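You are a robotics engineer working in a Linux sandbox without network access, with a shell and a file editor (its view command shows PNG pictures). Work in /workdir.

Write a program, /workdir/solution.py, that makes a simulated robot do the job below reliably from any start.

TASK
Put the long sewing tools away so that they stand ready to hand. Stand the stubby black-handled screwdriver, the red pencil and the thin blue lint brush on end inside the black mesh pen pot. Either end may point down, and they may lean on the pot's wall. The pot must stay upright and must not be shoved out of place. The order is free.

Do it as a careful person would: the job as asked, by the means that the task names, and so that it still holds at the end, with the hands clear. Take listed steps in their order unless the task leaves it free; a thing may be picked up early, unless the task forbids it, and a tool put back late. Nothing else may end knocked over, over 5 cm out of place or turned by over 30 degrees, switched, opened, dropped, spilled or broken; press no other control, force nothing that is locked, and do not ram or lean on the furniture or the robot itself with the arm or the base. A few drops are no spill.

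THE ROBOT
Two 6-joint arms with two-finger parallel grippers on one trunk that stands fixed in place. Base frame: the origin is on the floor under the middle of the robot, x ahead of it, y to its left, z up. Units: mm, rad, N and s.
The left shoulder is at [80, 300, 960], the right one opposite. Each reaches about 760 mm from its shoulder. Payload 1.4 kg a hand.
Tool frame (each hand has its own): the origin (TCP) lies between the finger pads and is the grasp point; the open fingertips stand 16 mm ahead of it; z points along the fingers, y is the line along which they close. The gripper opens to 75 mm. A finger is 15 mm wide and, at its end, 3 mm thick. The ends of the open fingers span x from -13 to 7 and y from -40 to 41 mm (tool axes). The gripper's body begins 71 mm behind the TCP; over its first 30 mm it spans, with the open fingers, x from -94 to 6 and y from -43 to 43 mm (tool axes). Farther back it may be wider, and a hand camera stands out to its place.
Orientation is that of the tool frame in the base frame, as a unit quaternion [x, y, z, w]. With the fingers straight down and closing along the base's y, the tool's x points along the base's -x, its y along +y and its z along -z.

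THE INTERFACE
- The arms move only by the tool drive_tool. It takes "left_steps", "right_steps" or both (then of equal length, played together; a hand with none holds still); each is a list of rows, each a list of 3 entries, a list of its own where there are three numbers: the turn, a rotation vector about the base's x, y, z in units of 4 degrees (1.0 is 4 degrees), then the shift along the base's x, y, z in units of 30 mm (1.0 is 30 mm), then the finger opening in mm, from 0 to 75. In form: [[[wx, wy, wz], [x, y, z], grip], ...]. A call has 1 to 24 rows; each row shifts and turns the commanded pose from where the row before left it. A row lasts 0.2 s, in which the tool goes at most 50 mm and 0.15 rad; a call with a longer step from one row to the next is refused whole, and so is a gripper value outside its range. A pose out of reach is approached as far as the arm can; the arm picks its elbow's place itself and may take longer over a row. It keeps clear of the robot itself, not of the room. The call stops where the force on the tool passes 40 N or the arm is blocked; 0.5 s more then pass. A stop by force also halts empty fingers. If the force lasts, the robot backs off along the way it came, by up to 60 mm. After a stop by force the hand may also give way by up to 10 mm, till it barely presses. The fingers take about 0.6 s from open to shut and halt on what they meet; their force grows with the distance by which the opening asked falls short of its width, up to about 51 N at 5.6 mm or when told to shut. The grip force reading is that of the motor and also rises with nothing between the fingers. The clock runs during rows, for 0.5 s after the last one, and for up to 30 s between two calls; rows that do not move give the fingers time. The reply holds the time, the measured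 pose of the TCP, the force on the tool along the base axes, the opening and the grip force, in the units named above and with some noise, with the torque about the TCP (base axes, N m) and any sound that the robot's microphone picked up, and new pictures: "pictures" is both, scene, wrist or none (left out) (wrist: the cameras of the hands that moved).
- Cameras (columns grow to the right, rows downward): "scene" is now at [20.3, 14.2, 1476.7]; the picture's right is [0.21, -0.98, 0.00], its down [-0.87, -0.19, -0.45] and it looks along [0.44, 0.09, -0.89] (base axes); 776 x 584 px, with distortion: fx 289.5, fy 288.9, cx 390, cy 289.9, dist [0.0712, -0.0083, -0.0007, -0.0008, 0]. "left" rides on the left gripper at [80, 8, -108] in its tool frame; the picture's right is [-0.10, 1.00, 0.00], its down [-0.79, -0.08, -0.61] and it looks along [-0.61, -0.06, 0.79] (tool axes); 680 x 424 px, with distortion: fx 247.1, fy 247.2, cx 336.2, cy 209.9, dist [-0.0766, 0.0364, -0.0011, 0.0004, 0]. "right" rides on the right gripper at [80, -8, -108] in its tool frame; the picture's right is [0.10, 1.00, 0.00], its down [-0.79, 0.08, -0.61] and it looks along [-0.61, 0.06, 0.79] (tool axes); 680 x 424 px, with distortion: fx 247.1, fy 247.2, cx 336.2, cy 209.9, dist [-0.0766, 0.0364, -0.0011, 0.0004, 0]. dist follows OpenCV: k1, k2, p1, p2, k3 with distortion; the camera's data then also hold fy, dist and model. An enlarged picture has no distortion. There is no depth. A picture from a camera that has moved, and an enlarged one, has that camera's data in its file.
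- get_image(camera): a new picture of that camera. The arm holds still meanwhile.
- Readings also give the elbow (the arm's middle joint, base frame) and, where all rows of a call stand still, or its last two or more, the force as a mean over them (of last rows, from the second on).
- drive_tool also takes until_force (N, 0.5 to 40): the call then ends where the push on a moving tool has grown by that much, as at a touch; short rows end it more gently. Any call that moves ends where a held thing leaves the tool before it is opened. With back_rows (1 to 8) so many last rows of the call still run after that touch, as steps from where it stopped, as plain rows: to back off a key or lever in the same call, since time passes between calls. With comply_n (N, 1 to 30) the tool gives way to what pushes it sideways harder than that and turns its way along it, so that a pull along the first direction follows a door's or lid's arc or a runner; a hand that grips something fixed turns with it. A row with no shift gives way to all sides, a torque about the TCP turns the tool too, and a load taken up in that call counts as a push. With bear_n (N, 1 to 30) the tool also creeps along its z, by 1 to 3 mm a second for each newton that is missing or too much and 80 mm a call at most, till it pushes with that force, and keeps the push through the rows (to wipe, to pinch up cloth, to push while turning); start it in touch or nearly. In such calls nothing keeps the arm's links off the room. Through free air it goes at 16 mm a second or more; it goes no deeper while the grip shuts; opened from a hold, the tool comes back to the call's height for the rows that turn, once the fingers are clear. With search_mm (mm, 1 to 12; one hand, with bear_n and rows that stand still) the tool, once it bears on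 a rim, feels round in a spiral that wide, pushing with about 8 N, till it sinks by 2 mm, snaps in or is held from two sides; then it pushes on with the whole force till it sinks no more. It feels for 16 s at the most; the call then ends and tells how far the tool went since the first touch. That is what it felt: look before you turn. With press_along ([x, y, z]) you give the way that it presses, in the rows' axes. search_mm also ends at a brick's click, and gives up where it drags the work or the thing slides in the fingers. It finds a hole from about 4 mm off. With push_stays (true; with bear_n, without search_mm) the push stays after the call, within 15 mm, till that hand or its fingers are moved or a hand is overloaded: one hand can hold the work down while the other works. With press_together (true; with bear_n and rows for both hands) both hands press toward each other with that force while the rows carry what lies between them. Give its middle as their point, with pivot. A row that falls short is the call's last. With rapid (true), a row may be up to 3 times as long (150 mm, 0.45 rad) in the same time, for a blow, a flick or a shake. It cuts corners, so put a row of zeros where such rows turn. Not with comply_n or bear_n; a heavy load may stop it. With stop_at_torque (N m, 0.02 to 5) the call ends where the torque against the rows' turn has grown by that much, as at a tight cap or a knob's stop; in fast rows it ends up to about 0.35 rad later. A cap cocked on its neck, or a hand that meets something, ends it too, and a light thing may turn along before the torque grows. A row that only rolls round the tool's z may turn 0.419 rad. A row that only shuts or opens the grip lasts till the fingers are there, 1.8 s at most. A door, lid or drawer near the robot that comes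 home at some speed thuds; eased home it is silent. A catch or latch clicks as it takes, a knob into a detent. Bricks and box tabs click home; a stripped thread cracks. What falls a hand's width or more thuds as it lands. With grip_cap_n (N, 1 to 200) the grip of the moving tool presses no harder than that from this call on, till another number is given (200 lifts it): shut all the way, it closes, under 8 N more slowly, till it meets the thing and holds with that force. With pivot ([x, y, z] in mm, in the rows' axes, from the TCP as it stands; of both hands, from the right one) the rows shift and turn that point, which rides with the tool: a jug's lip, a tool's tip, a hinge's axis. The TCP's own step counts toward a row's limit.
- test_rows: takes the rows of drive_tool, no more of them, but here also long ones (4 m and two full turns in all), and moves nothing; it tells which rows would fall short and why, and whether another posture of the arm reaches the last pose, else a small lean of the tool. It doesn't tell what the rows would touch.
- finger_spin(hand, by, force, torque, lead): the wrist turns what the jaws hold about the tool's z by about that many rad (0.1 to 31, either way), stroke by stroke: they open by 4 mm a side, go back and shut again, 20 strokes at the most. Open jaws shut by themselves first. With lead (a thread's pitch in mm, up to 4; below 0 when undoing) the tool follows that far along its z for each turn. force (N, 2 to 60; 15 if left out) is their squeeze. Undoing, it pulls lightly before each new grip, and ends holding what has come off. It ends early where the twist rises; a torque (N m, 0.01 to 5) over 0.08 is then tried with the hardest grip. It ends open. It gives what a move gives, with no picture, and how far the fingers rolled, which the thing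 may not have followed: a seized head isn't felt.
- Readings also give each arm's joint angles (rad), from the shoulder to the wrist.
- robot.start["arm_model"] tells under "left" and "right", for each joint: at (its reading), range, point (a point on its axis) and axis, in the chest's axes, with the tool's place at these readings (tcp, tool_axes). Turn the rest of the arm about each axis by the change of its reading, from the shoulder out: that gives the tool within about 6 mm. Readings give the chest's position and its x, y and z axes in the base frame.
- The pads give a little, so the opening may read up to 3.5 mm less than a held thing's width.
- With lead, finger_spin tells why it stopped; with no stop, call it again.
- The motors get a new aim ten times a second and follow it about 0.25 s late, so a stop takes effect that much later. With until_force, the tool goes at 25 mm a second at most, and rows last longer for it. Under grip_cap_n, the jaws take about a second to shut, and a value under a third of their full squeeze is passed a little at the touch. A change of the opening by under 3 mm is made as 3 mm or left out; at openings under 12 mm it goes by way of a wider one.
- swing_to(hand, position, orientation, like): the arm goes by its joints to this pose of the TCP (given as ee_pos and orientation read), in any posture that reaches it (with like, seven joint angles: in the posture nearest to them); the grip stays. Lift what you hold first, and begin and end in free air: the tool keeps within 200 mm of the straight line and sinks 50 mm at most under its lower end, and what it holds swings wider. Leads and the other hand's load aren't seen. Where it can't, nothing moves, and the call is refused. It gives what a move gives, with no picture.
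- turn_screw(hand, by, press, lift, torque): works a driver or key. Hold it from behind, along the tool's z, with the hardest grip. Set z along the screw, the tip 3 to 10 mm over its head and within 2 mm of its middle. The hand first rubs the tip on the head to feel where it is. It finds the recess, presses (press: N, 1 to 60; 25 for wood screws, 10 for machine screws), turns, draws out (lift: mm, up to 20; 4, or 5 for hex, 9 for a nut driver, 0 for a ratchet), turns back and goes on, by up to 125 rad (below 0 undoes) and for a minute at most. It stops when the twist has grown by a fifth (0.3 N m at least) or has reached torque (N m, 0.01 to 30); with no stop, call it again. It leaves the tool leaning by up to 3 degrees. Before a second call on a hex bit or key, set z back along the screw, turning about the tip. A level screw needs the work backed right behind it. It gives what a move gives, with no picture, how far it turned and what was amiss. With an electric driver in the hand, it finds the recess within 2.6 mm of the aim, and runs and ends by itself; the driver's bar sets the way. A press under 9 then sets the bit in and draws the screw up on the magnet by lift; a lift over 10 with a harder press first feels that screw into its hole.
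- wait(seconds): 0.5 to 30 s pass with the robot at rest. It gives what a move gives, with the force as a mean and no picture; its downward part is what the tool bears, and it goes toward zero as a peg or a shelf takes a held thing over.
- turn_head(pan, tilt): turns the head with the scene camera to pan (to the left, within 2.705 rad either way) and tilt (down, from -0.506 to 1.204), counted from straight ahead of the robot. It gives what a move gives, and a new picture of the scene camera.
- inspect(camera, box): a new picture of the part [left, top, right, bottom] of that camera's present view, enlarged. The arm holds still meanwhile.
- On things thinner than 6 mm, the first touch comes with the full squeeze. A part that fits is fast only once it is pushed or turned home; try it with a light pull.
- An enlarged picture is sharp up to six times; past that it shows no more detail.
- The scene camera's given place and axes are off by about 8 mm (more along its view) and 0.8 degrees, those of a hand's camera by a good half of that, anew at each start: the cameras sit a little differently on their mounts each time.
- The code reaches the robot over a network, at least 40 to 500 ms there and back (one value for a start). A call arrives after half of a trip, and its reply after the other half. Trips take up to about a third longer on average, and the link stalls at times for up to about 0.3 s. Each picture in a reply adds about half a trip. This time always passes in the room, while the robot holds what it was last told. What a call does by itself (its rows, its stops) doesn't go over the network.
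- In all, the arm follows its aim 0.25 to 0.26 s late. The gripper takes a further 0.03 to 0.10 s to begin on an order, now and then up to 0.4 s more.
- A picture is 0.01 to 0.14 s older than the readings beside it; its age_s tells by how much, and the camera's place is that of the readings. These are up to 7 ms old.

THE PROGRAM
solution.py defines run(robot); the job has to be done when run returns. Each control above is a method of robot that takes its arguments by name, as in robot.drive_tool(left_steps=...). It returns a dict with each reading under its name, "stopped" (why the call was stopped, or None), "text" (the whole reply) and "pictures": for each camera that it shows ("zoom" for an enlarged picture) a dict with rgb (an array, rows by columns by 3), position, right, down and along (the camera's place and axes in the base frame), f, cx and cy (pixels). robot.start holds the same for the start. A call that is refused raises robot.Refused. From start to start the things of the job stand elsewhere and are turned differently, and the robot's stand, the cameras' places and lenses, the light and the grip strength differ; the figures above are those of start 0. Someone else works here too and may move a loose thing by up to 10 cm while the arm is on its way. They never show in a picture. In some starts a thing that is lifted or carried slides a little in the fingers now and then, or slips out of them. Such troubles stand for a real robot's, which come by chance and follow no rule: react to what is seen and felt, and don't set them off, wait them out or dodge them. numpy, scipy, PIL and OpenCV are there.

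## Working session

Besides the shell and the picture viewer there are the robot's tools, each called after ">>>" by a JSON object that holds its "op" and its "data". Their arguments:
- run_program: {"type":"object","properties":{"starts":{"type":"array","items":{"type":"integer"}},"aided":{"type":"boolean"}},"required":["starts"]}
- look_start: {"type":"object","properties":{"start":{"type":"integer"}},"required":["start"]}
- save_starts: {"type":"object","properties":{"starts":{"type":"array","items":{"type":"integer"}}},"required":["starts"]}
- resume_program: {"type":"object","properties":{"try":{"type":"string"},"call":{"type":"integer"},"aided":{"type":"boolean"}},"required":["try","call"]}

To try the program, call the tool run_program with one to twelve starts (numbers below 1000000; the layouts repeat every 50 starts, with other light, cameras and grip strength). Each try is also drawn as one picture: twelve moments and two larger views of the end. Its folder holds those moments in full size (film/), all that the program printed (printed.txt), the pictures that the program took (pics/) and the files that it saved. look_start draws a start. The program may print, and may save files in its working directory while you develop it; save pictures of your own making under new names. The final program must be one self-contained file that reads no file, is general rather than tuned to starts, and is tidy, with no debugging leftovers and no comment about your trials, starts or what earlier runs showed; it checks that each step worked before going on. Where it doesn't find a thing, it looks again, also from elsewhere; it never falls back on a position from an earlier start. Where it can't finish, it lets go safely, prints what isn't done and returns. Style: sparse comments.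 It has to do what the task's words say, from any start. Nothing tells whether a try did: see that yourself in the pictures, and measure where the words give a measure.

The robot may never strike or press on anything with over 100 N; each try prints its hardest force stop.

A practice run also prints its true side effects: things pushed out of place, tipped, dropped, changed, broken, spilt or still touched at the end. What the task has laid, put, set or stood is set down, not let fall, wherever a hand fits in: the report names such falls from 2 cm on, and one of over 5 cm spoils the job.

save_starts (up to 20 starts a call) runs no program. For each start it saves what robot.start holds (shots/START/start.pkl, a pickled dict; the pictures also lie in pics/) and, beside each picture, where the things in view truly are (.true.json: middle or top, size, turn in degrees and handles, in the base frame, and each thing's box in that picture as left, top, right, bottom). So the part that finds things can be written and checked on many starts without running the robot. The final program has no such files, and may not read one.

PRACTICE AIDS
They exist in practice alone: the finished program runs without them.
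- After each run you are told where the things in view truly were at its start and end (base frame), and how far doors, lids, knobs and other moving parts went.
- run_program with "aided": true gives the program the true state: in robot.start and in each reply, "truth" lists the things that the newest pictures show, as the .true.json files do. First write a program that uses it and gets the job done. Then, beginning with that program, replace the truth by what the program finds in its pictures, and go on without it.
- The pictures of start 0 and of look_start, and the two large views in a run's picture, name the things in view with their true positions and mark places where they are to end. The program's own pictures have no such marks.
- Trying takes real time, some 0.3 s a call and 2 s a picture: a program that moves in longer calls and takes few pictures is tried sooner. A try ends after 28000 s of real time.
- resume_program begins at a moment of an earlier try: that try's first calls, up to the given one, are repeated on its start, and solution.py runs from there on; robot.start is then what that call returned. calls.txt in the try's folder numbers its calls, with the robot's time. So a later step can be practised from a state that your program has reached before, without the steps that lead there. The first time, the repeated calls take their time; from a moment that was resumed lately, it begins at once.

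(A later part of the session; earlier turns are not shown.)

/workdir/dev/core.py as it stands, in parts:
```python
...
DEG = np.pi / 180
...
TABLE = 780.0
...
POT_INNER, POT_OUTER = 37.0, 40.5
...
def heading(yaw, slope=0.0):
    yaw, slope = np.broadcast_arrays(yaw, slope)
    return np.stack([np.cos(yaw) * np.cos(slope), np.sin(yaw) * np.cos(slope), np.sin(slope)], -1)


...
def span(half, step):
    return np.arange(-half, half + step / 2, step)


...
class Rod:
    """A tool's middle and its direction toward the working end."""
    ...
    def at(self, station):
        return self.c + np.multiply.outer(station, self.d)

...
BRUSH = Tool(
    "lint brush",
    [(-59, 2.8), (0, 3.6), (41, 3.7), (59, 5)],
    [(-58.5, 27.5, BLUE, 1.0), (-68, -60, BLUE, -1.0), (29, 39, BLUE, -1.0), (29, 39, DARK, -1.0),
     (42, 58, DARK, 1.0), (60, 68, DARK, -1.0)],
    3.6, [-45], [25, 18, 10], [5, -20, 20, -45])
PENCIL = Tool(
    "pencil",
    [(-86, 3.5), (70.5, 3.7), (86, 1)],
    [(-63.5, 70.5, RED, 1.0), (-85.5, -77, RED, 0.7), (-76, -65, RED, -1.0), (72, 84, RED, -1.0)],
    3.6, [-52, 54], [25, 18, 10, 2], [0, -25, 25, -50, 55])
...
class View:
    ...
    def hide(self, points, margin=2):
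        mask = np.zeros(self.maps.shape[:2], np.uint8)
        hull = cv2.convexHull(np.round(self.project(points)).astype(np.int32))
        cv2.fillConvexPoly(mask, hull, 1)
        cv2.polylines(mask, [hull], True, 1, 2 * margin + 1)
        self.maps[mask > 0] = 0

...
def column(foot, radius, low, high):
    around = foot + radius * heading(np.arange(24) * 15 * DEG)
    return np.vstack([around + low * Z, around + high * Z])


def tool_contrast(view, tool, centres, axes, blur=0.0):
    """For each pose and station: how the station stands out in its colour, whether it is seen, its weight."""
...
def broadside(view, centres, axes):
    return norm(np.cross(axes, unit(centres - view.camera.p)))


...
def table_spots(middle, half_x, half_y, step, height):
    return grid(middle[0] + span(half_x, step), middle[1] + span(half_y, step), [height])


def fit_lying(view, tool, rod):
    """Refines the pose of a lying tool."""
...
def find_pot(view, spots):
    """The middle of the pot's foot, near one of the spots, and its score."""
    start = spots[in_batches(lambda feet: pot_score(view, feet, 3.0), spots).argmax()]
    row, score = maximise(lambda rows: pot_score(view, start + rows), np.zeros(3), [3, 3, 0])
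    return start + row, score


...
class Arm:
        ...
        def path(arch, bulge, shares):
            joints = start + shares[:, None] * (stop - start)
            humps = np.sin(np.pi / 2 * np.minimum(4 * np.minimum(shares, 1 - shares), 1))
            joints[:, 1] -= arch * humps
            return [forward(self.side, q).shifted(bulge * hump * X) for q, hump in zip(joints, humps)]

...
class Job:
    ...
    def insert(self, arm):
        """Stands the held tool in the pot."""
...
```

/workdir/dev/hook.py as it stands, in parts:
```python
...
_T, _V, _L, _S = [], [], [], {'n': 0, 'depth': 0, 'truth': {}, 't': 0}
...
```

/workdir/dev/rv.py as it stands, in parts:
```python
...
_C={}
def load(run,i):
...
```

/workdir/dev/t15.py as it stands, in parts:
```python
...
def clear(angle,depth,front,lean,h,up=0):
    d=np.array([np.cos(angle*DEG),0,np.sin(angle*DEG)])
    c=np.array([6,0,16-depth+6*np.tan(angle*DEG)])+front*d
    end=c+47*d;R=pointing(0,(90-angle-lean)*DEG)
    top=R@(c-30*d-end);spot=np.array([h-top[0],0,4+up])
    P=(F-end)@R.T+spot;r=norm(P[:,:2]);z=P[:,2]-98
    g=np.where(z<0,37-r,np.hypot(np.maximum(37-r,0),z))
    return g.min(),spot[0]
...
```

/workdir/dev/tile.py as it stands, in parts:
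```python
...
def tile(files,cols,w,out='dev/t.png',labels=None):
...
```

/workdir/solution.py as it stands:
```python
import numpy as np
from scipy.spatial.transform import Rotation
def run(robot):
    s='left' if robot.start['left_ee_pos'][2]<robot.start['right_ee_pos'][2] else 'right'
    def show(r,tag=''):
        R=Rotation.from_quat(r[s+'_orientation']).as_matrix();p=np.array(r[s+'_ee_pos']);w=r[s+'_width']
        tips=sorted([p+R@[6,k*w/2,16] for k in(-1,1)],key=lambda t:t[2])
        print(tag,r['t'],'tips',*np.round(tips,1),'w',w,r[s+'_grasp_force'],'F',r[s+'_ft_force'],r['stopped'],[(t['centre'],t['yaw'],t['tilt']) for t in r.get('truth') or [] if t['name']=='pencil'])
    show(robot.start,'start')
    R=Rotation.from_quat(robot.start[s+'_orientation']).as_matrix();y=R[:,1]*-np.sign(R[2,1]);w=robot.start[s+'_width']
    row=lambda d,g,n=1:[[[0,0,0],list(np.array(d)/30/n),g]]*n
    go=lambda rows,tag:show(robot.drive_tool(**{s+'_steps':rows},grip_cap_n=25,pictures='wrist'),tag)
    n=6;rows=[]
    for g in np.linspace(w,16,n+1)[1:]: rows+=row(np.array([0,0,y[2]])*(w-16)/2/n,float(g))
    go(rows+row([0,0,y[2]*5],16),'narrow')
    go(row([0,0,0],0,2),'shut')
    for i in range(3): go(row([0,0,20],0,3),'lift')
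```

>>> {"op": "resume_program", "data": {"try": "028_start35", "call": 338, "aided": true}}

```text
start 35: the program ran to its end; ended at 760 s after 5 calls; force stops 0; side effects: pencil is still touched; picture: runs/035_start35/film.png
truly, at the start (base frame, mm): stubby screwdriver middle [517.0, -166.0, 796.0], turned 20.0 degrees; pen pot middle [539.0, 33.0, 829.0], turned -170.0 degrees; pencil middle [648.0, 29.0, 784.0], turned -94.0 degrees; lint brush middle [601.0, -335.0, 784.0], turned 124.0 degrees; marking chalk middle [774.0, 261.0, 783.0], turned -70.0 degrees; calico swatch middle [774.0, -233.0, 780.0], its own corners [[707.0, -181.0, 781.0], [711.0, -280.0, 780.0], [840.0, -282.0, 780.0], [835.0, -184.0, 781.0]], 100% lying open; marking chalk middle [771.0, 189.0, 783.0], turned -20.0 degrees; denim swatch middle [773.0, -94.0, 781.0], its own corners [[721.0, -28.0, 781.0], [700.0, -124.0, 781.0], [824.0, -157.0, 781.0], [845.0, -61.0, 781.0]], 100% lying open
truly, at the end (base frame, mm): stubby screwdriver middle [548.0, 43.0, 831.0], turned 33.0 degrees; pen pot middle [539.0, 33.0, 829.0], turned -170.0 degrees; pencil middle [654.0, 25.0, 806.0], turned -92.0 degrees; lint brush middle [525.0, 14.0, 843.0], turned -79.0 degrees; denim swatch middle [773.0, -94.0, 781.0], its own corners [[721.0, -28.0, 781.0], [700.0, -124.0, 781.0], [824.0, -157.0, 781.0], [845.0, -61.0, 781.0]], 100% lying open; cotton swatch middle [783.0, 47.0, 780.0], its own corners [[729.0, 112.0, 780.0], [711.0, 15.0, 782.0], [836.0, -16.0, 780.0], [854.0, 81.0, 780.0]], 100% lying open; calico swatch middle [774.0, -233.0, 780.0], its own corners [[707.0, -181.0, 781.0], [711.0, -280.0, 780.0], [840.0, -282.0, 780.0], [835.0, -184.0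, 781.0]], 100% lying open; marking chalk middle [771.0, 189.0, 783.0], turned -20.0 degrees; duster middle [925.0, -37.0, 781.0], its own corners [[855.0, 23.0, 781.0], [864.0, -106.0, 781.0], [994.0, -97.0, 781.0], [984.0, 32.0, 781.0]], 100% lying open; marking chalk middle [774.0, 261.0, 783.0], turned -70.0 degrees; thimble middle [950.0, 100.0, 790.0], turned -90.0 degrees; broken plastic bobbin middle [975.0, -140.0, 786.0], turned -60.0 degrees; empty bobbin middle [970.0, -170.0, 786.0], turned -90.0 degrees; empty parts tray middle [890.0, 220.0, 789.0], turned -90.0 degrees; empty bobbin middle [970.0, -215.0, 786.0], turned -90.0 degrees; cardigan button middle [1058.0, -30.0, 784.0], turned -16.0 degrees
start 751.7 tips [637.1 -14.6 786.7] [676.1 -13.7 811.7] w 46.3 0.0 F [-1.5, -0.4, 4.8] None [([648.0, 29.0, 784.0], -94.0, 0)]
narrow 753.8 tips [651.6 -12.3 787.4] [665.2 -12.  796.5] w 16.4 0.0 F [-0.6, -1.0, 3.6] None [([655.0, 29.0, 784.0], -89.0, 18)]
shut 755.5 tips [658.  -13.4 788.8] [662.3 -13.3 791.7] w 5.2 23.1 F [-5.6, -2.6, 3.0] None [([665.0, 30.0, 784.0], -92.0, 15)]
lift 756.9 tips [656.1 -14.5 790.2] [660.4 -14.4 793.1] w 5.2 23.4 F [-0.6, -0.2, -1.6] None [([663.0, 29.0, 784.0], -92.0, 16)]
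lift 758.4 tips [647.9 -18.1 791.8] [652.3 -18.  794.4] w 5.2 23.1 F [7.1, 2.2, -3.7] None [([654.0, 25.0, 784.0], -92.0, 18)]
lift 759.9 tips [647.9 -18.5 812.3] [652.4 -18.3 815. ] w 5.2 23.6 F [-1.6, -0.9, -2.2] None [([654.0, 25.0, 806.0], -92.0, 18)]
```

>>> {"op": "resume_program", "data": {"try": "028_start35", "call": 362, "aided": true}}

```text
start 35: the program ran to its end; ended at 828 s after 5 calls; force stops 0; side effects: none; picture: runs/036_start35/film.png
truly, at the start (base frame, mm): stubby screwdriver middle [517.0, -166.0, 796.0], turned 20.0 degrees; pen pot middle [539.0, 33.0, 829.0], turned -170.0 degrees; pencil middle [648.0, 29.0, 784.0], turned -94.0 degrees; lint brush middle [601.0, -335.0, 784.0], turned 124.0 degrees; marking chalk middle [774.0, 261.0, 783.0], turned -70.0 degrees; calico swatch middle [774.0, -233.0, 780.0], its own corners [[707.0, -181.0, 781.0], [711.0, -280.0, 780.0], [840.0, -282.0, 780.0], [835.0, -184.0, 781.0]], 100% lying open; marking chalk middle [771.0, 189.0, 783.0], turned -20.0 degrees; denim swatch middle [773.0, -94.0, 781.0], its own corners [[721.0, -28.0, 781.0], [700.0, -124.0, 781.0], [824.0, -157.0, 781.0], [845.0, -61.0, 781.0]], 100% lying open
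truly, at the end (base frame, mm): stubby screwdriver middle [548.0, 43.0, 831.0], turned 33.0 degrees; pen pot middle [539.0, 33.0, 829.0], turned -170.0 degrees; pencil middle [670.0, 28.0, 784.0], turned -92.0 degrees; lint brush middle [525.0, 14.0, 843.0], turned -79.0 degrees; marking chalk middle [771.0, 189.0, 783.0], turned -20.0 degrees; cotton swatch middle [783.0, 47.0, 780.0], its own corners [[729.0, 112.0, 780.0], [711.0, 15.0, 782.0], [836.0, -16.0, 780.0], [854.0, 81.0, 780.0]], 100% lying open; marking chalk middle [774.0, 261.0, 783.0], turned -70.0 degrees; denim swatch middle [773.0, -94.0, 781.0], its own corners [[721.0, -28.0, 781.0], [700.0, -124.0, 781.0], [824.0, -157.0, 781.0], [845.0, -61.0, 781.0]], 100% lying open; empty parts tray middle [890.0, 220.0, 789.0], turned -90.0 degrees; thimble middle [950.0, 100.0, 790.0], turned -90.0 degrees; duster middle [925.0, -37.0, 781.0], its own corners [[855.0, 23.0, 781.0], [864.0, -106.0, 781.0], [994.0, -97.0, 781.0], [984.0, 32.0, 781.0]], 100% lying open; calico swatch middle [774.0, -233.0, 780.0], its own corners [[707.0, -181.0, 781.0], [711.0, -280.0, 780.0], [840.0, -282.0, 780.0], [835.0, -184.0, 781.0]], 100% lying open; hemming foot middle [1051.0, 150.0, 786.0], turned -87.0 degrees; coat button middle [1052.0, 45.0, 784.0], turned -35.0 degrees; satin stitch foot middle [1052.0, 218.0, 786.0], turned -87.0 degrees; coat button middle [1046.0, -6.0, 784.0], turned -7.0 degrees
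start 818.6 tips [647.   98.5 792.2] [686.  103.1 809.7] w 43.0 0.3 F [-0.2, 1.5, 4.8] None [([663.0, 30.0, 784.0], -86.0, 54)]
narrow 821.3 tips [664.3  98.9 793.9] [678.6 100.7 800.7] w 16.0 0.0 F [-5.9, 0.9, 3.8] None [([670.0, 30.0, 784.0], -89.0, 126)]
shut 823.2 tips [672.5  99.2 796.5] [672.7  99.2 796.6] w 0.2 0.0 F [0.2, 0.7, 3.5] None [([677.0, 28.0, 787.0], -89.0, 143)]
lift 824.7 tips [669.1  99.8 797.2] [669.3  99.8 797.3] w 0.2 0.7 F [8.1, -0.4, -0.3] None [([672.0, 29.0, 789.0], -91.0, 109)]
lift 826.2 tips [659.3 102.8 798.5] [659.5 102.8 798.6] w 0.2 0.2 F [-7.4, 1.3, -0.7] None [([670.0, 28.0, 784.0], -92.0, 90)]
lift 827.7 tips [660.8 102.7 820.8] [661.  102.7 820.9] w 0.2 0.0 F [1.7, 1.0, -1.9] None [([670.0, 28.0, 784.0], -92.0, 90)]
```

```bash
cd /workdir && ls runs/036_start35/pics runs/035_start35/pics | grep png | tr '\n' ' '; python3 - <<'E'
import cv2,glob,numpy as np
rows=[]
for run,s in(('035_start35','right'),('036_start35','left')):
    fs=sorted(glob.glob(f'runs/{run}/pics/*_{s}.png'))[-6:]
    rows.append(np.hstack([cv2.resize(cv2.imread(f)[90:300,240:440],None,fx=1.4,fy=1.4,interpolation=cv2.INTER_CUBIC) for f in fs]))
w=min(r.shape[1] for r in rows)
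cv2.imwrite('dev/t.png',np.vstack([r[:,:w] for r in rows]))
E
```

```text
384_right.png 385_right.png 386_right.png 387_right.png 388_right.png 411_left.png 412_left.png 413_left.png 414_left.png 415_left.png 
```

View /workdir/dev/t.png

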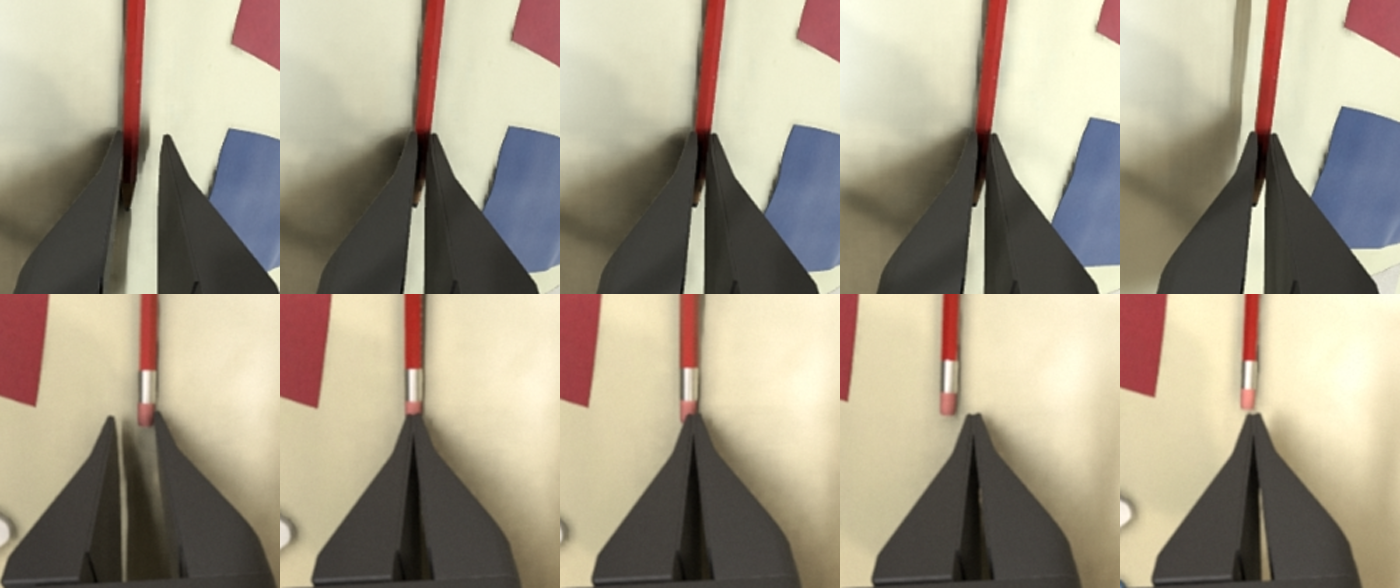

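```bash
cd /workdir && cp solution_v6_final.py solution.py; cat dev/core.py; head -40 dev/bench2.py; head -30 dev/t28.py; cat dev/build.py; nproc
```

```text
"""Stand the screwdriver, the lint brush and the pencil in the pen pot (mm, rad, base frame)."""
import copy
import itertools
from collections import Counter
from dataclasses import dataclass, field, replace

import cv2
import numpy as np
from scipy.spatial.transform import Rotation

X, Y, Z = np.eye(3)
DEG = np.pi / 180
SIDES = ("left", "right")
TABLE = 780.0
POT_FLOOR, POT_RIM = TABLE + 4, TABLE + 98
POT_INNER, POT_OUTER = 37.0, 40.5
POT_TOP = (POT_RIM - TABLE) * Z  # from its foot


def turn(vector):
    return Rotation.from_rotvec(vector).as_matrix()


def rotvec(matrix):
    return Rotation.from_matrix(matrix).as_rotvec()


def norm(v):
    return np.linalg.norm(v, axis=-1)


def unit(v):
    return v / np.maximum(norm(v), 1e-9)[..., None]


def heading(yaw, slope=0.0):
    yaw, slope = np.broadcast_arrays(yaw, slope)
    return np.stack([np.cos(yaw) * np.cos(slope), np.sin(yaw) * np.cos(slope), np.sin(slope)], -1)


def bearing(v):
    return np.arctan2(v[..., 1], v[..., 0])


def wrap(angle):
    return (angle + np.pi) % (2 * np.pi) - np.pi


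def ramp(value, low, high):
    return np.clip((value - low) / (high - low), 0, 1)


def grid(*axes):
    return np.stack(np.meshgrid(*axes, indexing="ij"), -1).reshape(-1, len(axes)).astype(float)


def span(half, step):
    return np.arange(-half, half + step / 2, step)


def maximise(score, start, spread, rounds=14, size=160):
    """Cross-entropy search; score takes a batch of parameter rows."""
    rng = np.random.default_rng(0)
    mean, cov = np.array(start, float), np.diag(np.square(spread, dtype=float))
    best = mean
    for _ in range(rounds):
        rows = rng.multivariate_normal(mean, cov, size, method="eigh")
        rows[0], rows[1] = best, mean
        values = score(rows)
        elite = rows[np.argsort(-values)[:size // 8]]
        best = elite[0]
        cov = 0.25 * cov + 0.75 * (elite - mean).T @ (elite - mean) / len(elite)
        mean = elite.mean(0)
    return best, values.max()


@dataclass
class Pose:
    p: np.ndarray
    R: np.ndarray

    def place(self, local):
        return self.p + local @ self.R.T

    def local(self, points):
        return (points - self.p) @ self.R

    def shifted(self, by):
        return Pose(self.p + by, self.R)

    def turned(self, rotation, about):
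        return Pose(about + rotation @ (self.p - about), rotation @ self.R)

    def steps_to(self, goal, step, angle):
        rotation = rotvec(goal.R @ self.R.T)
        count = int(max(norm(goal.p - self.p) / step, norm(rotation) / angle)) + 1
        return [Pose(self.p + share * (goal.p - self.p), turn(share * rotation) @ self.R)
                for share in np.arange(1, count + 1) / count]


@dataclass
class Rod:
    """A tool's middle and its direction toward the working end."""
    c: np.ndarray
    d: np.ndarray

    def at(self, station):
        return self.c + np.multiply.outer(station, self.d)

    def shifted(self, by):
        return Rod(self.c + by, self.d)

    def pivoted(self, near, d):
        """Turned into the direction d about its point that is nearest to near."""
        station = (near - self.c) @ self.d
        return Rod(self.at(station) - station * d, d)

    def carried(self, hand):
        return Rod(hand.place(self.c), hand.R @ self.d)

    def within(self, hand):
        return Rod(hand.local(self.c), self.d @ hand.R)


# ---------------------------------------------------------------- arm and hand

UPPER_ARM, FOREARM, WRIST_LINK = 264.0, np.array([245.0, 0, 60]), 74.0
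FOREARM_BEND = np.arctan2(FOREARM[2], FOREARM[0])
WRIST_TO_TCP = np.array([44.0, 0, 166.3])
TOOL_AT_ZERO = np.column_stack([-Z, Y, X])
STRETCH = 505.0  # from shoulder to wrist; a straighter arm shakes and misreads its force
JOINT_LOW = np.array([-2.5, -1.53, -np.inf, -1.536, -1.45, -2.06])
JOINT_HIGH = np.array([2.5, 2.05, 3.0, 1.536, 1.45, 2.06])
MIRROR = np.array([-1, 1, 1, 1, -1, -1])
FINGER_FRONT, FINGER_HEEL, FINGER_END = 6.0, -4.0, 16.0


def outward(side):
    return 1 if side == "left" else -1


def arm_root(side):
    return np.array([60.0, 300.0 * outward(side), 960.0])


def spin(axis, angle):
    c, s = np.cos(angle), np.sin(angle)
    i, j = (axis + 1) % 3, (axis + 2) % 3
    matrix = np.eye(3)
    matrix[i, i], matrix[i, j], matrix[j, i], matrix[j, j] = c, -s, s, c
    return matrix


def forward(side, q):
    frame = spin(2, q[0])
    point = arm_root(side) + 20 * frame[:, 0]
    for angle, link in ((q[1], UPPER_ARM * Z), (q[2] - np.pi / 2, FOREARM), (q[3], WRIST_LINK * X)):
        frame = frame @ spin(1, angle)
        point = point + frame @ link
    R = frame @ spin(2, q[4]) @ spin(0, q[5]) @ TOOL_AT_ZERO
    return Pose(point + R @ WRIST_TO_TCP, R)


def inverse(side, pose):
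    """Joint angles; a pose beyond reach gives a straight elbow."""
    v = pose.p - pose.R @ WRIST_TO_TCP - arm_root(side)
    yaw = bearing(v)
    frame = spin(2, -yaw) @ pose.R @ TOOL_AT_ZERO.T
    swing = np.arcsin(np.clip(frame[1, 0], -1, 1))
    pitch = np.arctan2(-frame[2, 0], frame[0, 0])
    frame = spin(2, -swing) @ spin(1, -pitch) @ frame
    r = np.hypot(v[0], v[1]) - 20 - WRIST_LINK * np.cos(pitch)
    h = v[2] + WRIST_LINK * np.sin(pitch)
    a, b, d = UPPER_ARM, norm(FOREARM), np.hypot(r, h)
    shoulder = np.arctan2(r, h) - np.arccos(np.clip((a * a + d * d - b * b) / (2 * a * d), -1, 1))
    elbow = np.arccos(np.clip((d * d - a * a - b * b) / (2 * a * b), -1, 1)) + FOREARM_BEND
    wrist = pitch - shoulder - elbow + np.pi / 2
    return np.array([yaw, shoulder, elbow, wrist, swing, np.arctan2(frame[2, 1], frame[1, 1])])


def joint_room(side, *poses):
    """The least margin to a joint's limit, in rad; 20 mm short of full stretch count as 0.1."""
    q = np.array([inverse(side, pose) for pose in poses])
    stretch = norm(UPPER_ARM * X + norm(FOREARM) * heading(q[:, 2] - FOREARM_BEND))
    return min((q - JOINT_LOW).min(), (JOINT_HIGH - q).min(), (STRETCH - stretch.max()) / 200)


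def hand_axes(yaw, pitch, lean=0.0):
    """Fingers down with the tool's x toward yaw, then pitched that way and leant sideways."""
    d = heading(yaw)
    return np.column_stack([d, np.cross(d, Z), -Z]) @ spin(0, lean) @ spin(1, pitch)


def finger_back(z):
    return np.interp(z, [-48, -40, -32, FINGER_END], [-95, -68, -52, FINGER_HEEL])


def finger_thickness(z):
    return np.interp(z, [-58, -14, FINGER_END], [22, 6, 2])


def finger_points(opening, heights, across=2):
    z, share = grid(heights, np.linspace(0, 1, across)).T
    x = FINGER_FRONT + share * (finger_back(z) - FINGER_FRONT)
    return [np.vstack([np.column_stack([x, sign * (opening / 2 + thick), z]) for thick in (0 * z, finger_thickness(z))])
            for sign in (-1, 1)]


def as_balls(points, radius=0.0):
    """Rows of (x, y, z, radius)."""
    return np.column_stack([points, np.full(len(points), radius)])


HAND_BODY = np.vstack([
    as_balls(grid([-95, -60, -25, 7], [-47, 0, 47], [-65, -100])), as_balls(grid([-44], [0], [-110, -140]), 34),
    as_balls([[-44, 0, -190]], 62), as_balls(grid([0, 25, 50], [0], [-120]), 14), as_balls([[82, 0, -118]], 25)])


def hand_balls(opening):
    fingers = np.vstack(finger_points(opening, [16, 8, 0, -8, -16, -24, -32, -40, -48, -62], 4))
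    return np.vstack([as_balls(fingers), HAND_BODY])


# ---------------------------------------------------------------- the tools

RED, BLUE, DARK, SEEN = range(4)


@dataclass(eq=False)
class Tool:
    name: str
    profile: list        # (station, radius) along the axis
    marks: list          # (from, to, colour, weight); a negative weight means "not this colour"
    axis_height: float   # when it lies on the table
    holds: list          # stations to hold it by for the pot; the farther end goes down
    pitches: list        # of the hand for such a hold, in degrees, the best first
    handles: list        # stations to hold it by for a move on the table, the best first

    @property
    def half(self):
        return self.profile[-1][0]

    @property
    def fat(self):
        return self.axis_height > 10

    @property
    def rest(self):
        """The station on which it lies."""
        return -30.0 if self.fat else 0.0

    def resting(self, rod, table=TABLE):
        return rod.shifted((table + self.axis_height - rod.at(self.rest)[2]) * Z)

    def radius(self, station):
        return np.interp(station, *zip(*self.profile))

    def balls(self, rod):
        first = self.profile[0][0] + (12 if self.fat else 0)
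        stations = np.linspace(first, self.half, int(self.half / 3))
        return np.column_stack([rod.at(stations), self.radius(stations)])


SCREWDRIVER = Tool(
    "screwdriver",
    [(-47, 4), (-43, 12), (-38, 16.5), (-34, 17.5), (-21, 17), (-11, 15), (-4, 12.3), (2, 13.5), (6, 11),
     (6.5, 3), (43, 3), (47, 1.5)],
    [(-45, 5, DARK, 1.0), (-59, -49, DARK, -1.0), (32, 45, DARK, 1.5), (48, 55, DARK, -1.0)],
    16.5, [31], [28, 22], [-27])
BRUSH = Tool(
    "lint brush",
    [(-59, 2.8), (0, 3.6), (41, 3.7), (59, 5)],
    [(-58.5, 27.5, BLUE, 1.0), (-68, -60, BLUE, -1.0), (29, 39, BLUE, -1.0), (29, 39, DARK, -1.0),
     (42, 58, DARK, 1.0), (60, 68, DARK, -1.0)],
    3.6, [-45], [25, 18, 10], [5, -20, 20, -45])
PENCIL = Tool(
    "pencil",
    [(-86, 3.5), (70.5, 3.7), (86, 1)],
    [(-63.5, 70.5, RED, 1.0), (-85.5, -77, RED, 0.7), (-76, -65, RED, -1.0), (72, 84, RED, -1.0)],
    3.6, [-52, 54], [25, 18, 10, 2], [0, -25, 25, -50, 55])
TOOLS = (SCREWDRIVER, BRUSH, PENCIL)


def lower_end(tool, held):
    """Which end of a held tool goes down (1: the working end), and where that end is in the tool frame."""
    way = 1 if held.d[0] > 0 else -1
    return way, held.at(way * tool.half)


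# ---------------------------------------------------------------- seeing

def camera_of(picture):
    u, _, vt = np.linalg.svd(np.column_stack([picture[k] for k in ("right", "down", "along")]))
    return Pose(np.array(picture["position"], float), u @ vt)


class View:
    """A picture as maps of colour evidence (-0.5 to 0.5, and 0 where hidden), with its camera."""

    def __init__(self, picture, distance):
        self.camera = camera_of(picture)
        self.focal = np.array([picture["f"], picture.get("fy", picture["f"])])
        self.centre = np.array([picture["cx"], picture["cy"]])
        self.dist, self.distance = picture.get("dist"), distance
        self.image = cv2.GaussianBlur(picture["rgb"].astype(np.float32), (0, 0), 0.6)
        self.maps = self._evidence(self.image, picture["f"] / distance)
        self.size = np.array(picture["rgb"].shape[1::-1])

    @staticmethod
    def _evidence(image, pixels_per_mm):
        def filtered(operation, reach):
            size = 2 * int(reach * pixels_per_mm + 0.2) + 1
            return cv2.morphologyEx(image, operation, cv2.getStructuringElement(cv2.MORPH_ELLIPSE, (size, size)))

        no_mesh, no_glare = filtered(cv2.MORPH_CLOSE, 1.2), filtered(cv2.MORPH_OPEN, 3.0)
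        level = no_mesh.sum(2)
        low, high = np.percentile(level, [78, 92])
        table = np.median(no_mesh[(level >= low) & (level <= high)], 0) + 1
        r, g, b = np.moveaxis(np.stack([no_mesh, no_glare]) / table, 3, 0)
        red = ramp((r - g - np.maximum(g - b, 0)) / (r + 0.15), 0.1, 0.35).max(0)
        blue = ramp((b - r) / (b + 0.08), 0.12, 0.3).max(0)
        dark = ramp(no_mesh.max(2) / table.max(), 0.72, 0.24) * (1 - 0.7 * np.maximum(red, blue))
        return np.dstack([red - 0.5, blue - 0.5, dark - 0.5, np.ones_like(dark)]).astype(np.float32)

    def show_change(self, earlier):
        """Keeps red and blue only where an earlier picture of the same part differs; all change counts as dark."""
        now, then = self.image + 20, earlier.image + 20
        ratio = np.log(now / then)
        change = cv2.GaussianBlur(norm(ratio - np.median(ratio, axis=(0, 1))), (0, 0), 1.0)
        self.maps[..., DARK] = ramp(change, 0.2, 0.7) - 0.5
        self.maps[..., :DARK] = np.minimum(self.maps[..., :DARK], ramp(change, 0.1, 0.4)[..., None] - 0.5)

    def project(self, points):
        q = self.camera.local(points)
        depth = np.maximum(q[..., 2], 1e-3)
        x, y = np.clip(q[..., 0] / depth, -9, 9), np.clip(q[..., 1] / depth, -9, 9)
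        if self.dist is not None:
            k1, k2, p1, p2 = self.dist[:4]
            r = np.minimum(x * x + y * y, 3.5)
            gain = 1 + k1 * r + k2 * r * r
            x, y = (x * gain + 2 * p1 * x * y + p2 * (r + 2 * x * x),
                    y * gain + 2 * p2 * x * y + p1 * (r + 2 * y * y))
        return np.stack([x, y], -1) * self.focal + self.centre

    def sample(self, points):
        pixels = self.project(points.reshape(-1, 3)).astype(np.float32)
        block = np.resize(pixels, (len(pixels) // 256 + 1, 256, 2))
        found = cv2.remap(self.maps, block, None, cv2.INTER_LINEAR)
        return found.reshape(-1, 4)[:len(pixels)].reshape(points.shape[:-1] + (4,))

    def hide(self, points, margin=2):
        mask = np.zeros(self.maps.shape[:2], np.uint8)
        hull = cv2.convexHull(np.round(self.project(points)).astype(np.int32))
        cv2.fillConvexPoly(mask, hull, 1)
        cv2.polylines(mask, [hull], True, 1, 2 * margin + 1)
        self.maps[mask > 0] = 0

    def hide_hand(self, hand, opening, margin=2):
        for heights in ([16, -14], [-14, -32], [-32, -48, -62]):
            for points in finger_points(opening, heights):
                self.hide(hand.place(points), margin)
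        reach = max(47, opening / 2 + 22)
        self.hide(hand.place(grid([-95, 7], [-reach, reach], [-60, -100])), margin)
        self.hide(hand.place(grid([-75, -13], [-31, 31], [-100, -150])), margin)

    def hide_tool(self, tool, rod, margin=3.0):
        around = unit(grid([-1, 0, 1], [-1, 0, 1], [-1, 0, 1]))
        balls = tool.balls(rod)
        for part in np.array_split(balls, 4):
            self.hide((part[:, None, :3] + (part[:, None, 3:] + margin) * around).reshape(-1, 3), 4)


def zoom(robot, camera, whole, points):
    """An enlarged part of a camera's whole view that takes in the points."""
    pixels = whole.project(points)
    middle, size = (pixels.min(0) + pixels.max(0)) / 2, whole.size
    half = size / 2 * np.clip((np.ptp(pixels, axis=0) / size).max(), 1 / 8, 1)
    middle = np.clip(middle, half, size - half)
    box = [int(round(v)) for v in (*(middle - half), *(middle + half))]
    view = View(robot.inspect(camera=camera, box=box)["pictures"]["zoom"], norm(points.mean(0) - whole.camera.p))
    view.request = {"camera": camera, "box": box}
    return view


def zoom_again(robot, earlier):
    view = View(robot.inspect(**earlier.request)["pictures"]["zoom"], earlier.distance)
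    view.camera = earlier.camera
    return view


def column(foot, radius, low, high):
    around = foot + radius * heading(np.arange(24) * 15 * DEG)
    return np.vstack([around + low * Z, around + high * Z])


def tool_contrast(view, tool, centres, axes, blur=0.0):
    """For each pose and station: how the station stands out in its colour, whether it is seen, its weight."""
< truncated lines 398-1212 >
...iew, region, tools=TOOLS[::-1], demand=1.0):
        """Notes the tools that lie on the table in this view; what one tool explains is hidden from the next."""
        scene = self.scene
        view.hide(column(scene.foot, POT_OUTER, 0, POT_RIM - TABLE))
        for tool, rod in scene.standing.items():
            view.hide_tool(tool, rod.shifted(scene.foot))
        for tool in tools:
            rod, score = find_lying(view, tool, table_spots(*region, 3, TABLE + tool.axis_height), (0, 2 * np.pi))
            if score > 0.28 * tool.half * demand ** 2 and is_plain(view, tool, rod, 0.33 * demand, 0.5 * demand):
                view.hide_tool(tool, rod)
                if score > scene.scores.get(tool, 0):
                    scene.lying[tool], scene.scores[tool] = rod, score
                    scene.standing.pop(tool, None)

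    def search(self, tool):
        """Looks for a missing tool over more of the table, from each hand's side, and last for a faint likeness."""
        self.turn_head()
        region = self.survey(860, 560)
        views = self.scene.views
        for arm in self.arms.values():
            if tool in self.scene.lying or tool in self.scene.standing:
                return
            view = self.side_view(arm, 260, 100)
            if view:
                self.find_tools(view, region, [tool])
                views = views + [view]
        if tool not in self.scene.lying and tool not in self.inserted:
            for view in views:
                self.find_tools(view, region, [tool], 0.6)

    # ------------------------------------------------------------ on the table

    def park(self, arm):
        if norm(arm.command.p - arm.lookouts[0].p) > 5:
            arm.travel(arm.lookouts[0], self.scene)
        if arm.grip > 0:
            arm.set_grip(0.0)  # open fingers hide part of the camera's view

    def other(self, arm):
        return next(other for other in self.arms.values() if other is not arm)

    def spot_from_above(self, arm, grasp):
        """Hovers over a lying tool and corrects the scene by what the hand's camera shows."""
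        tool, rod = grasp.tool, self.scene.lying[grasp.tool]
        arm.grip = VIEWING
        arm.travel(grasp.hover(rod, self.scene), self.scene)
        view = arm.look(200, calibrate=True)
        spots = table_spots(rod.c, 46, 46, 2, arm.table + tool.axis_height)
        seen, _ = find_lying(view, tool, spots, bearing(rod.d) + np.array([-20, 21]) * DEG)
        if not is_plain(view, tool, seen, 0.25, 0.35):
            raise Setback(f"the {tool.name} is not where it was")
        if norm((seen.at(tool.rest) - rod.at(tool.rest))[:2]) > np.clip(grasp.gap(rod, self.scene) - 8, 14, 24):
            self.sighting = tool, rod, seen
            raise Setback(f"the {tool.name} may have been moved")
        self.trust(tool, seen)

    def straddle(self, arm, grasp, leeway):
        """Sets the open fingers on the table on both sides of the tool; returns its pose as seen from there."""
        tool, rod = grasp.tool, self.scene.lying[grasp.tool]
        arm.grip, skid = grasp.opening, np.zeros(3)
        for attempt in range(4):
            if attempt:
                arm.lift(36)
            goal = grasp.pose(rod).shifted(-skid)
            if joint_room(arm.side, goal) < -0.025:
                raise Setback(f"the {tool.name} is out of this hand's reach")
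            if not arm.touch_down(grasp.tip, goal):
                raise Setback("the fingers did not find the table")
            view, here = arm.look(150), arm.pose.place(grasp.tip)
            seen, _ = fit_lying(view, tool, tool.resting(rod, arm.fingertip_level()))
            if not is_plain(view, tool, seen, 0.14, 0.3):
                raise Setback(f"the {tool.name} is not between the fingers")
            along, across = (np.array([seen.d, np.cross(Z, seen.d)]) @ ((seen.at(grasp.station) - here) * (X + Y)))
            is_between = abs(across) < (8 if abs(grasp.lean) < 10 * DEG else 6)
            if is_between and abs(along) < leeway * (1 + attempt / 3):
                return seen
            rod = seen if is_between else seen.shifted(((rod.c - seen.c) @ seen.d) * seen.d)
            skid = 0.5 * (here - goal.place(grasp.tip)) * (X + Y)
        raise Setback(f"the fingers do not get around the {tool.name}")

    def pick(self, arm, grasp, leeway):
        """Takes the tool under the hand, within leeway of the grasp's station, and lifts it a little."""
        tool = grasp.tool
        rod = self.straddle(arm, grasp, leeway)
        arm.set_grip(0.0)
        held = rod.within(arm.pose)
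        arm.grasp, arm.tool, arm.held = grasp, tool, Rod(held.c * (X + Z), unit(held.d * (X + Z)))
        self.inserted.pop(tool, None)
        arm.lift(60, 9.0)

    def lay(self, arm, lie):
        """Sets the held tool down on the table."""
        grasp = arm.grasp.level()
        goal = grasp.pose(lie)
        arm.travel(goal.shifted(HOVER * Z), self.scene)
        arm.touch_down(grasp.tip, goal)
        arm.let_go(grasp.opening)

    def rake(self, arm, stroke, lie):
        """Draws the tool under the hand over the table."""
        rod = self.scene.lying[stroke.tool]
        pull, arm.grip = lie.c - rod.c, stroke.opening
        if not arm.touch_down(stroke.tip, stroke.pose(rod)):
            raise Setback("the fingers did not find the table")
        arm.shift(pull + 35 * unit(pull) - 0.08 * norm(pull) * Z, 6.0)
        arm.line(arm.pose.shifted(-5 * unit(pull)))
        arm.lift(70)

    # ------------------------------------------------------------ at the pot

    def wait_by_pot(self, arm):
        """Carries the tool to just short of the pot; returns the hand's heading and the pot from two sides."""
        scene = self.scene
        for _ in range(4):
            yaw = plan_heading(arm.side, arm.tool, arm.held, scene, -0.03)
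            if yaw is None:
                raise Setback("the pot is out of this hand's reach")
            arm.travel(approach(arm.side, yaw, lower_end(arm.tool, arm.held)[1], scene.foot, scene.edge()), scene)
            above = self.zoom(np.vstack([column(scene.foot, 150, 0, 100), scene.foot + 230 * Z]))
            moved = self.locate_pot(above, 112)
            beside = self.side_view(self.other(arm), 55, 220) if moved < 20 else None
            if beside:
                if moved > 4:
                    self.find_contents([above, beside])
                return yaw, [above, beside]
        raise Setback("the pot is not seen from two sides")

    def line_up(self, arm, blocked):
        """Brings the tool over the pot; returns its way in and the pot's foot in the arm's readings, or None."""
        tool, scene = arm.tool, self.scene
        yaw, earlier = self.wait_by_pot(arm)
        foot, height = scene.foot, OVER_POT + 32
        entry = plan_entry(arm.side, tool, arm.held, yaw, scene, foot, blocked)
        arm.line(entry.pose(foot, height + 12), 15.0)
        for _ in range(4):
            arm.reach(entry.pose(foot, height), entry.end, 3.0, 3)
            views = [zoom_again(self.robot, view) for view in earlier]
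            if self.locate_pot(views[0], 112) > 4:
                break
            for view, before in zip(views, earlier):
                view.show_change(before)
            seen, score = fit_carried(views, tool, arm.held, arm.pose.shifted(scene.foot - foot))
            if score < 3:
                self.other(arm).lookouts.reverse()
                break
            arm.held = arm.held.pivoted(FINGER_END * Z, seen.d @ arm.pose.R)
            foot = scene.foot + arm.pose.place(arm.held.c) - seen.c
            entry, height = plan_entry(arm.side, tool, arm.held, yaw, scene, foot, blocked), OVER_POT
            if norm(entry.pose(foot, height).p - arm.pose.p) < 9:
                return entry, foot
        else:
            return entry, foot
        arm.lift(30)
        return None, None

    def insert(self, arm):
        """Stands the held tool in the pot."""
        tool, blocked = arm.tool, []

        def descend(height, step):
            floor = foot[2] + entry.spot[2]
            return arm.lower(entry.end, lambda z: entry.pose(foot, z - floor), floor + height, step)

        self.settle()
        for _ in range(5):
            entry, foot = self.line_up(arm, blocked)
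            if entry is None:
                continue
            arm.reach(entry.pose(foot, OVER_POT), entry.end, 2.0, 4)
            if not descend(16, 7.0):
                descend(6 if tool.fat else 2, 4.0)
            if arm.pose.place(entry.end)[2] - entry.aim(foot, 0)[2] < 16:
                self.inserted[tool] = lower_end(tool, arm.held)[0]
                arm.let_go(44 if arm.fingertip_level() > POT_RIM + 15 else arm.opening + (9 if tool.fat else 14))
                return
            blocked.append(entry.aim(0, 70))
            arm.line(entry.pose(foot, OVER_POT + 30))
        raise Setback(f"the {tool.name} does not go down into the pot")

    # ------------------------------------------------------------ the whole

    def reaching_sides(self, tool):
        """The arms that get the tool into the pot with ease, or else at all."""
        held = pot_grasps(tool, SIDES, tool.pitches)[0].held()
        choices = ([side for side in SIDES if plan_heading(side, tool, held, self.scene, least) is not None]
                   for least in (0.1, 0.05, 0.0))
        return next((sides for sides in choices if sides), [])

    def advance(self, tool):
        """Puts the tool into the pot, or first to where it is easier to take."""
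        for _ in range(3):
            task = tool, self.scene, self.reaching_sides(tool), self.failed
            grasp, lie = plan_pot_grasp(*task), None
            if grasp is None:
                grasp, lie = plan_shift(*task)
            if grasp is None:
                raise Setback(f"no hand reaches the {tool.name} and the pot")
            arm = self.arms[grasp.side]
            self.park(self.other(arm))
            self.failed.append(grasp)
            self.spot_from_above(arm, grasp)
            if grasp.room(self.scene.lying[tool]) > 0.015 and grasp.gap(self.scene.lying[tool], self.scene) > 3:
                break
        if lie is None:
            self.pick(arm, grasp, 3.5 if tool.fat else 7)
            self.insert(arm)
        elif isinstance(grasp, Stroke):
            self.rake(arm, grasp, plan_pull(grasp, self.scene) or lie)
        else:
            self.pick(arm, grasp, 7 if tool.fat else 15)
            self.lay(arm, plan_lie(grasp, free_lies(tool, self.scene, task[2]), self.scene) or lie)
        self.failed.clear()

    def clear_hands(self):
        """Sets down whatever is still held and parks both arms."""
        for arm in self.arms.values():
            if arm.tool:
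                balls = placed(arm.balls(), arm.pose)
                if self.scene.pot_gap(balls) < 10:
                    arm.lift(max(POT_RIM + 40 - balls[:, 2].min(), 0))
                lies = free_lies(arm.tool, self.scene, self.reaching_sides(arm.tool) or SIDES)
                self.lay(arm, plan_lie(arm.grasp, lies, self.scene) or self.scene.lying[arm.tool])
            elif self.scene and (arm.fingertip_level() < TABLE + 36
                                 or self.scene.pot_gap(placed(arm.balls(), arm.pose)) < 10):
                arm.let_go(max(arm.opening, 20))
            self.park(arm)

    def work(self):
        """Returns the tools that are not seen to stand in the pot."""
        tries = Counter()
        for _ in range(60):
            try:
                self.clear_hands()
                if self.head is None:
                    self.turn_head()
                self.survey()
                tool = next((tool for tool in TOOLS if tool not in self.scene.standing and tries[tool] < 16), None)
                if tool is None:
                    break
                tries[tool] += 1
                if tool not in self.scene.lying:
                    self.search(tool)
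                    tries[tool] += 5 * (tool not in self.scene.lying)
                if tool in self.scene.lying:
                    self.advance(tool)
            except (Setback, self.robot.Refused) as setback:
                print(f"Trying again: {setback}")
        return [tool for tool in TOOLS if not self.scene or tool not in self.scene.standing]


def run(robot):
    left_over = Job(robot).work()
    for tool in left_over:
        print(f"Not done: the {tool.name} is not seen to stand in the pot.")
    if not left_over:
        print("All three tools stand in the pot.")
import sys,re;sys.path.insert(0,'dev')
from rv import *
import rv
np.set_printoptions(precision=0,suppress=True)
H=[];rv._S['depth']=1
for run in sys.argv[1:]:
    o=[];seen=set()
    for line in open(f'runs/{run}/trace.txt'):
        m=re.match(r'\[\d+\] (find|fit)_lying v(\d+) screwdriver \[(.*?)\] yaw (\S+) tilt (\S+) score (\S+) q (\S+)',line)
        if not m: continue
        v=load(run,int(m[2]));T=rv._S['truth'];t=T['stubby screwdriver'];c=np.array(t['centre']);d=heading(t['yaw']*DEG);old=np.array(m[3].split(),float)
        if c[2]>805 or norm((old-c)[:2])>40: continue
        if hasattr(v,'hand'):
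            prior=Rod(old-6*d,heading(float(m[4])*DEG));prior=Rod(old,prior.d) if m[1]=='fit' else prior
            rod,s=fit_lying(v,SCREWDRIVER,prior);o.append(f"{'H' if m[1]=='find' else 'S'} {(old-c)@d:.0f}>{(rod.c-c)@d:.0f} q{m[7][1:]}>{tool_quality(v,SCREWDRIVER,rod)[0]:.2f}")
        else:
            if tuple(c) in seen: continue
            seen.add(tuple(c));p=np.array(T['pen pot']['centre'][:2]+[780]);foot,sc=find_pot(v,table_spots(p,30,30,4,TABLE));off=(foot-p)*(sc>.2)
            rod,s=find_lying(v,SCREWDRIVER,table_spots(c,70,70,3,TABLE+16.5),(0,7));H.append([(old-c-off)@d,(rod.c-c-off)@d,float(m[6]),s])
            o.append(f'head {H[-1][0]:.0f}>{H[-1][1]:.0f} s{float(m[6]):.0f}>{s:.0f}')
        rv._V.clear()
    print(run[4:],' | '.join(o),flush=True)
print(np.mean(H,0),np.std(H,0))
from core import *
np.set_printoptions(precision=1,suppress=True)
tool=SCREWDRIVER;foot=np.array([480,0,780.]);fingers=as_balls(np.vstack(finger_points(15,np.arange(16,-62,-2))))
for pitch,st in ((28,31),(22,31),(15,31),(28,28),(22,28)):
    held=Grasp('right',tool,st,-1,pitch*DEG).held()
    sc=Scene([],foot,{});e=plan_entry('right',tool,held,52*DEG,sc,foot,[])
    poses=[e.pose(foot,h) for h in (0,35,70,100)];body=tool.balls(held)
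    print(pitch,st,'slant',round(e.slant/DEG),'lean',round((np.arccos(-held.d[2])-e.slant)/DEG),'spot',e.spot,'wall',round(gap_to_wall(np.vstack([placed(body,p) for p in poses]),foot),1),'fingers',[round(gap_to_wall(placed(fingers,e.pose(foot,h)),foot),1) for h in (0,3,6)])
import glob,sys
src=''.join(open(f).read() for f in sorted(glob.glob('/workdir/src/*.py')))
open('/workdir/dev/core.py','w').write(src)
if len(sys.argv)>1:
    open('/workdir/solution.py','w').write(src+''.join('\n\n'+open(f).read() for f in sys.argv[1:] if f!='final'))
2
```

```bash
cd /workdir && head -c 1800 dev/rv.py; cat dev/tile.py | head -20
```

```text
import pickle,sys,os
src=open('/workdir/dev/core.py').read()+'\n'+open('/workdir/dev/hook.py').read()
exec(src)
from tile import tile
_C={}
def load(run,i):
    if run not in _C: _C[run]=pickle.load(open(f'/workdir/runs/{run}/log.pkl','rb'))
    L=_C[run];d=L['views'][i];pic={**d['pic'],'rgb':cv2.imdecode(d['pic']['rgb'],1)}
    _S['truth']=d['truth'];v=View(pic,d['distance']);v.camera=Pose(*d['camera']);v.id=i
    name,k=[(c[1],c[2]) for c in L['calls'] if c[0]==d['n']][0]
    if name=='get_image':
        s=k['camera'];r=[c[3] for c in L['calls'] if c[0]<=d['n'] and s+'_ee_pos' in c[3]][-1]
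        v.hand=Pose(np.array(r[s+'_ee_pos']),Rotation.from_quat(r[s+'_orientation']).as_matrix());v.opening=r[s+'_width'];v.hide_hand(v.hand,v.opening)
    return v
def show(cols,w,crop=None):
    print('\n'.join(t[:200] for t in _T));tile([v.im for v in _V if not getattr(v,'skip',0)],cols,w,labels=[str(v.id) for v in _V if not getattr(v,'skip',0)])
import sys,cv2,numpy as np,os
def tile(files,cols,w,out='dev/t.png',labels=None):
    ims=[]
    for i,f in enumerate(files):
        im=cv2.imread(f) if isinstance(f,str) else f
        s=w/im.shape[1];im=cv2.resize(im,None,fx=s,fy=s,interpolation=cv2.INTER_AREA if s<1 else cv2.INTER_CUBIC)
        lab=labels[i] if labels else (os.path.basename(f)[:-4] if isinstance(f,str) else str(i))
        cv2.putText(im,lab,(4,16),0,0.5,(0,0,255),1,cv2.LINE_AA);ims.append(im)
    rows=[]
    for r in range(0,len(ims),cols):
        g=ims[r:r+cols];h=max(i.shape[0] for i in g)
        row=np.zeros((h,w*cols,3),np.uint8)
        for k,i in enumerate(g): row[:i.shape[0],k*w:k*w+i.shape[1]]=i[:,:w]
        rows.append(row)
    cv2.imwrite(out,np.vstack(rows))
if __name__=='__main__':
    tile(sys.argv[3:],int(sys.argv[1]),int(sys.argv[2]))
```

```bash
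cd /workdir && python3 dev/build.py && cat > dev/t30.py <<'E'
import sys,re,glob;sys.path.insert(0,'dev')
from rv import *
import rv
rv._S['depth']=1
out=[]
for f in sorted(glob.glob('runs/0[12]*/trace.txt'))+sorted(glob.glob('runs/031*/trace.txt')):
    run=f[5:-10]
    if int(run[:3])<19: continue
    seen=set()
    for line in open(f):
        m=re.match(r'\[\d+\] (find|fit)_lying v(\d+) (pencil|lint brush) \[(.*?)\] yaw (\S+) tilt (\S+) score (\S+) q (\S+) (\S+)',line)
        if not m or float(m[8])<.25: continue
        c=np.array(m[4].split(),float);key=(m[3],tuple((c/4).round()),m[1],round(float(m[7])/5))
        if key in seen: continue
        seen.add(key)
        try: v=load(run,int(m[2]))
        except Exception as e: continue
        tool=PENCIL if m[3]=='pencil' else BRUSH
        kind='S' if m[1]=='fit' else 'H' if hasattr(v,'hand') else 'head'
        t=rv._S['truth'].get(m[3]);p=rv._S['truth'].get('pen pot')
        off=np.zeros(3)
        if kind=='head':
            if not p: continue
            p=np.array(p['centre'][:2]+[780.]);foot,sc=find_pot(v,table_spots(p,40,40,4,TABLE))
            if sc>.2: v.hide(column(foot,POT_OUTER,0,98));off=foot-p
        rod,s=fit_lying(v,tool,Rod(c,heading(float(m[5])*DEG)))
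        sh=span(60,2);con,sn,w=tool_contrast(v,tool,rod.at(sh),np.tile(rod.d,(len(sh),1)),1.0)
        out.append(dict(run=run,v=int(m[2]),tool=m[3],kind=kind,c=rod.c,d=rod.d,con=con,sn=sn,w=w,b=broadside(v,rod.c,rod.d),true=(np.array(t['centre'])+off-rod.c)@rod.d if t else np.nan))
        rv._V.clear()
    rv._C.clear()
pickle.dump(out,open('dev/slide.pkl','wb'));print(len(out))
E
time python3 dev/t30.py
cat > dev/t31.py <<'E'
import pickle,numpy as np
from collections import Counter
O=pickle.load(open('dev/slide.pkl','rb'));sh=np.arange(-60,61,2.)
print(Counter((o['tool'],o['kind']) for o in O))
for o in O:
    r=[]
    for miss in(.15,.3,.4):
        s=((o['con']-miss*(o['w']>0))*o['sn'])@o['w']*o['b'];i=(s-.05*abs(sh)).argmax();r.append((int(sh[i]),round(s[i]-s[30],1)))
    if max(abs(a) for a,_ in r)>5: print(o['run'],o['v'],o['tool'][:4],o['kind'],*[f'{a}:{b}' for a,b in r],'true',np.round(o['true']),'b',round(o['b'],2))
E
python3 dev/t31.py
```

```text
734
Counter({('pencil', 'head'): 202, ('lint brush', 'head'): 178, ('lint brush', 'H'): 106, ('pencil', 'H'): 90, ('lint brush', 'S'): 87, ('pencil', 'S'): 71})
019_start5 66 penc S -56:8.5 -56:15.8 -56:20.7 true -61.0 b 0.89
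019_start5 67 penc S -48:6.4 -48:12.8 -48:17.0 true -51.0 b 0.9
019_start5 68 penc S -34:3.6 -34:8.3 -34:11.5 true -36.0 b 0.9
019_start5 69 penc S -26:4.6 -26:8.1 -26:10.4 true -28.0 b 0.91
029_start35 4 penc head -24:6.3 -24:8.7 -24:10.3 true -25.0 b 1.0
029_start35 9 penc head -22:7.7 -22:9.0 -22:9.8 true -23.0 b 1.0
029_start35 31 penc head -22:8.2 -22:9.4 -22:10.3 true -23.0 b 1.0
029_start35 32 penc head -24:6.7 -24:9.0 -24:10.6 true -25.0 b 1.0
029_start35 72 penc H 0:0.0 -36:2.3 -48:7.2 true 6.0 b 0.95
029_start35 81 penc H 16:1.9 36:5.4 36:7.6 true 28.0 b 0.97
029_start35 89 penc H 2:1.4 -2:1.2 -18:2.2 true 3.0 b 0.99
029_start35 97 penc H 22:4.4 22:7.2 22:9.1 true 14.0 b 0.96
029_start35 114 penc H 22:4.0 22:6.8 22:8.7 true 13.0 b 0.95
029_start35 130 penc H 22:3.9 22:6.7 22:8.6 true 13.0 b 0.96
029_start35 147 penc head -24:9.1 -24:10.7 -24:11.8 true -25.0 b 1.0
real	2m1.971s
user	2m38.209s
sys	0m2.095s
```

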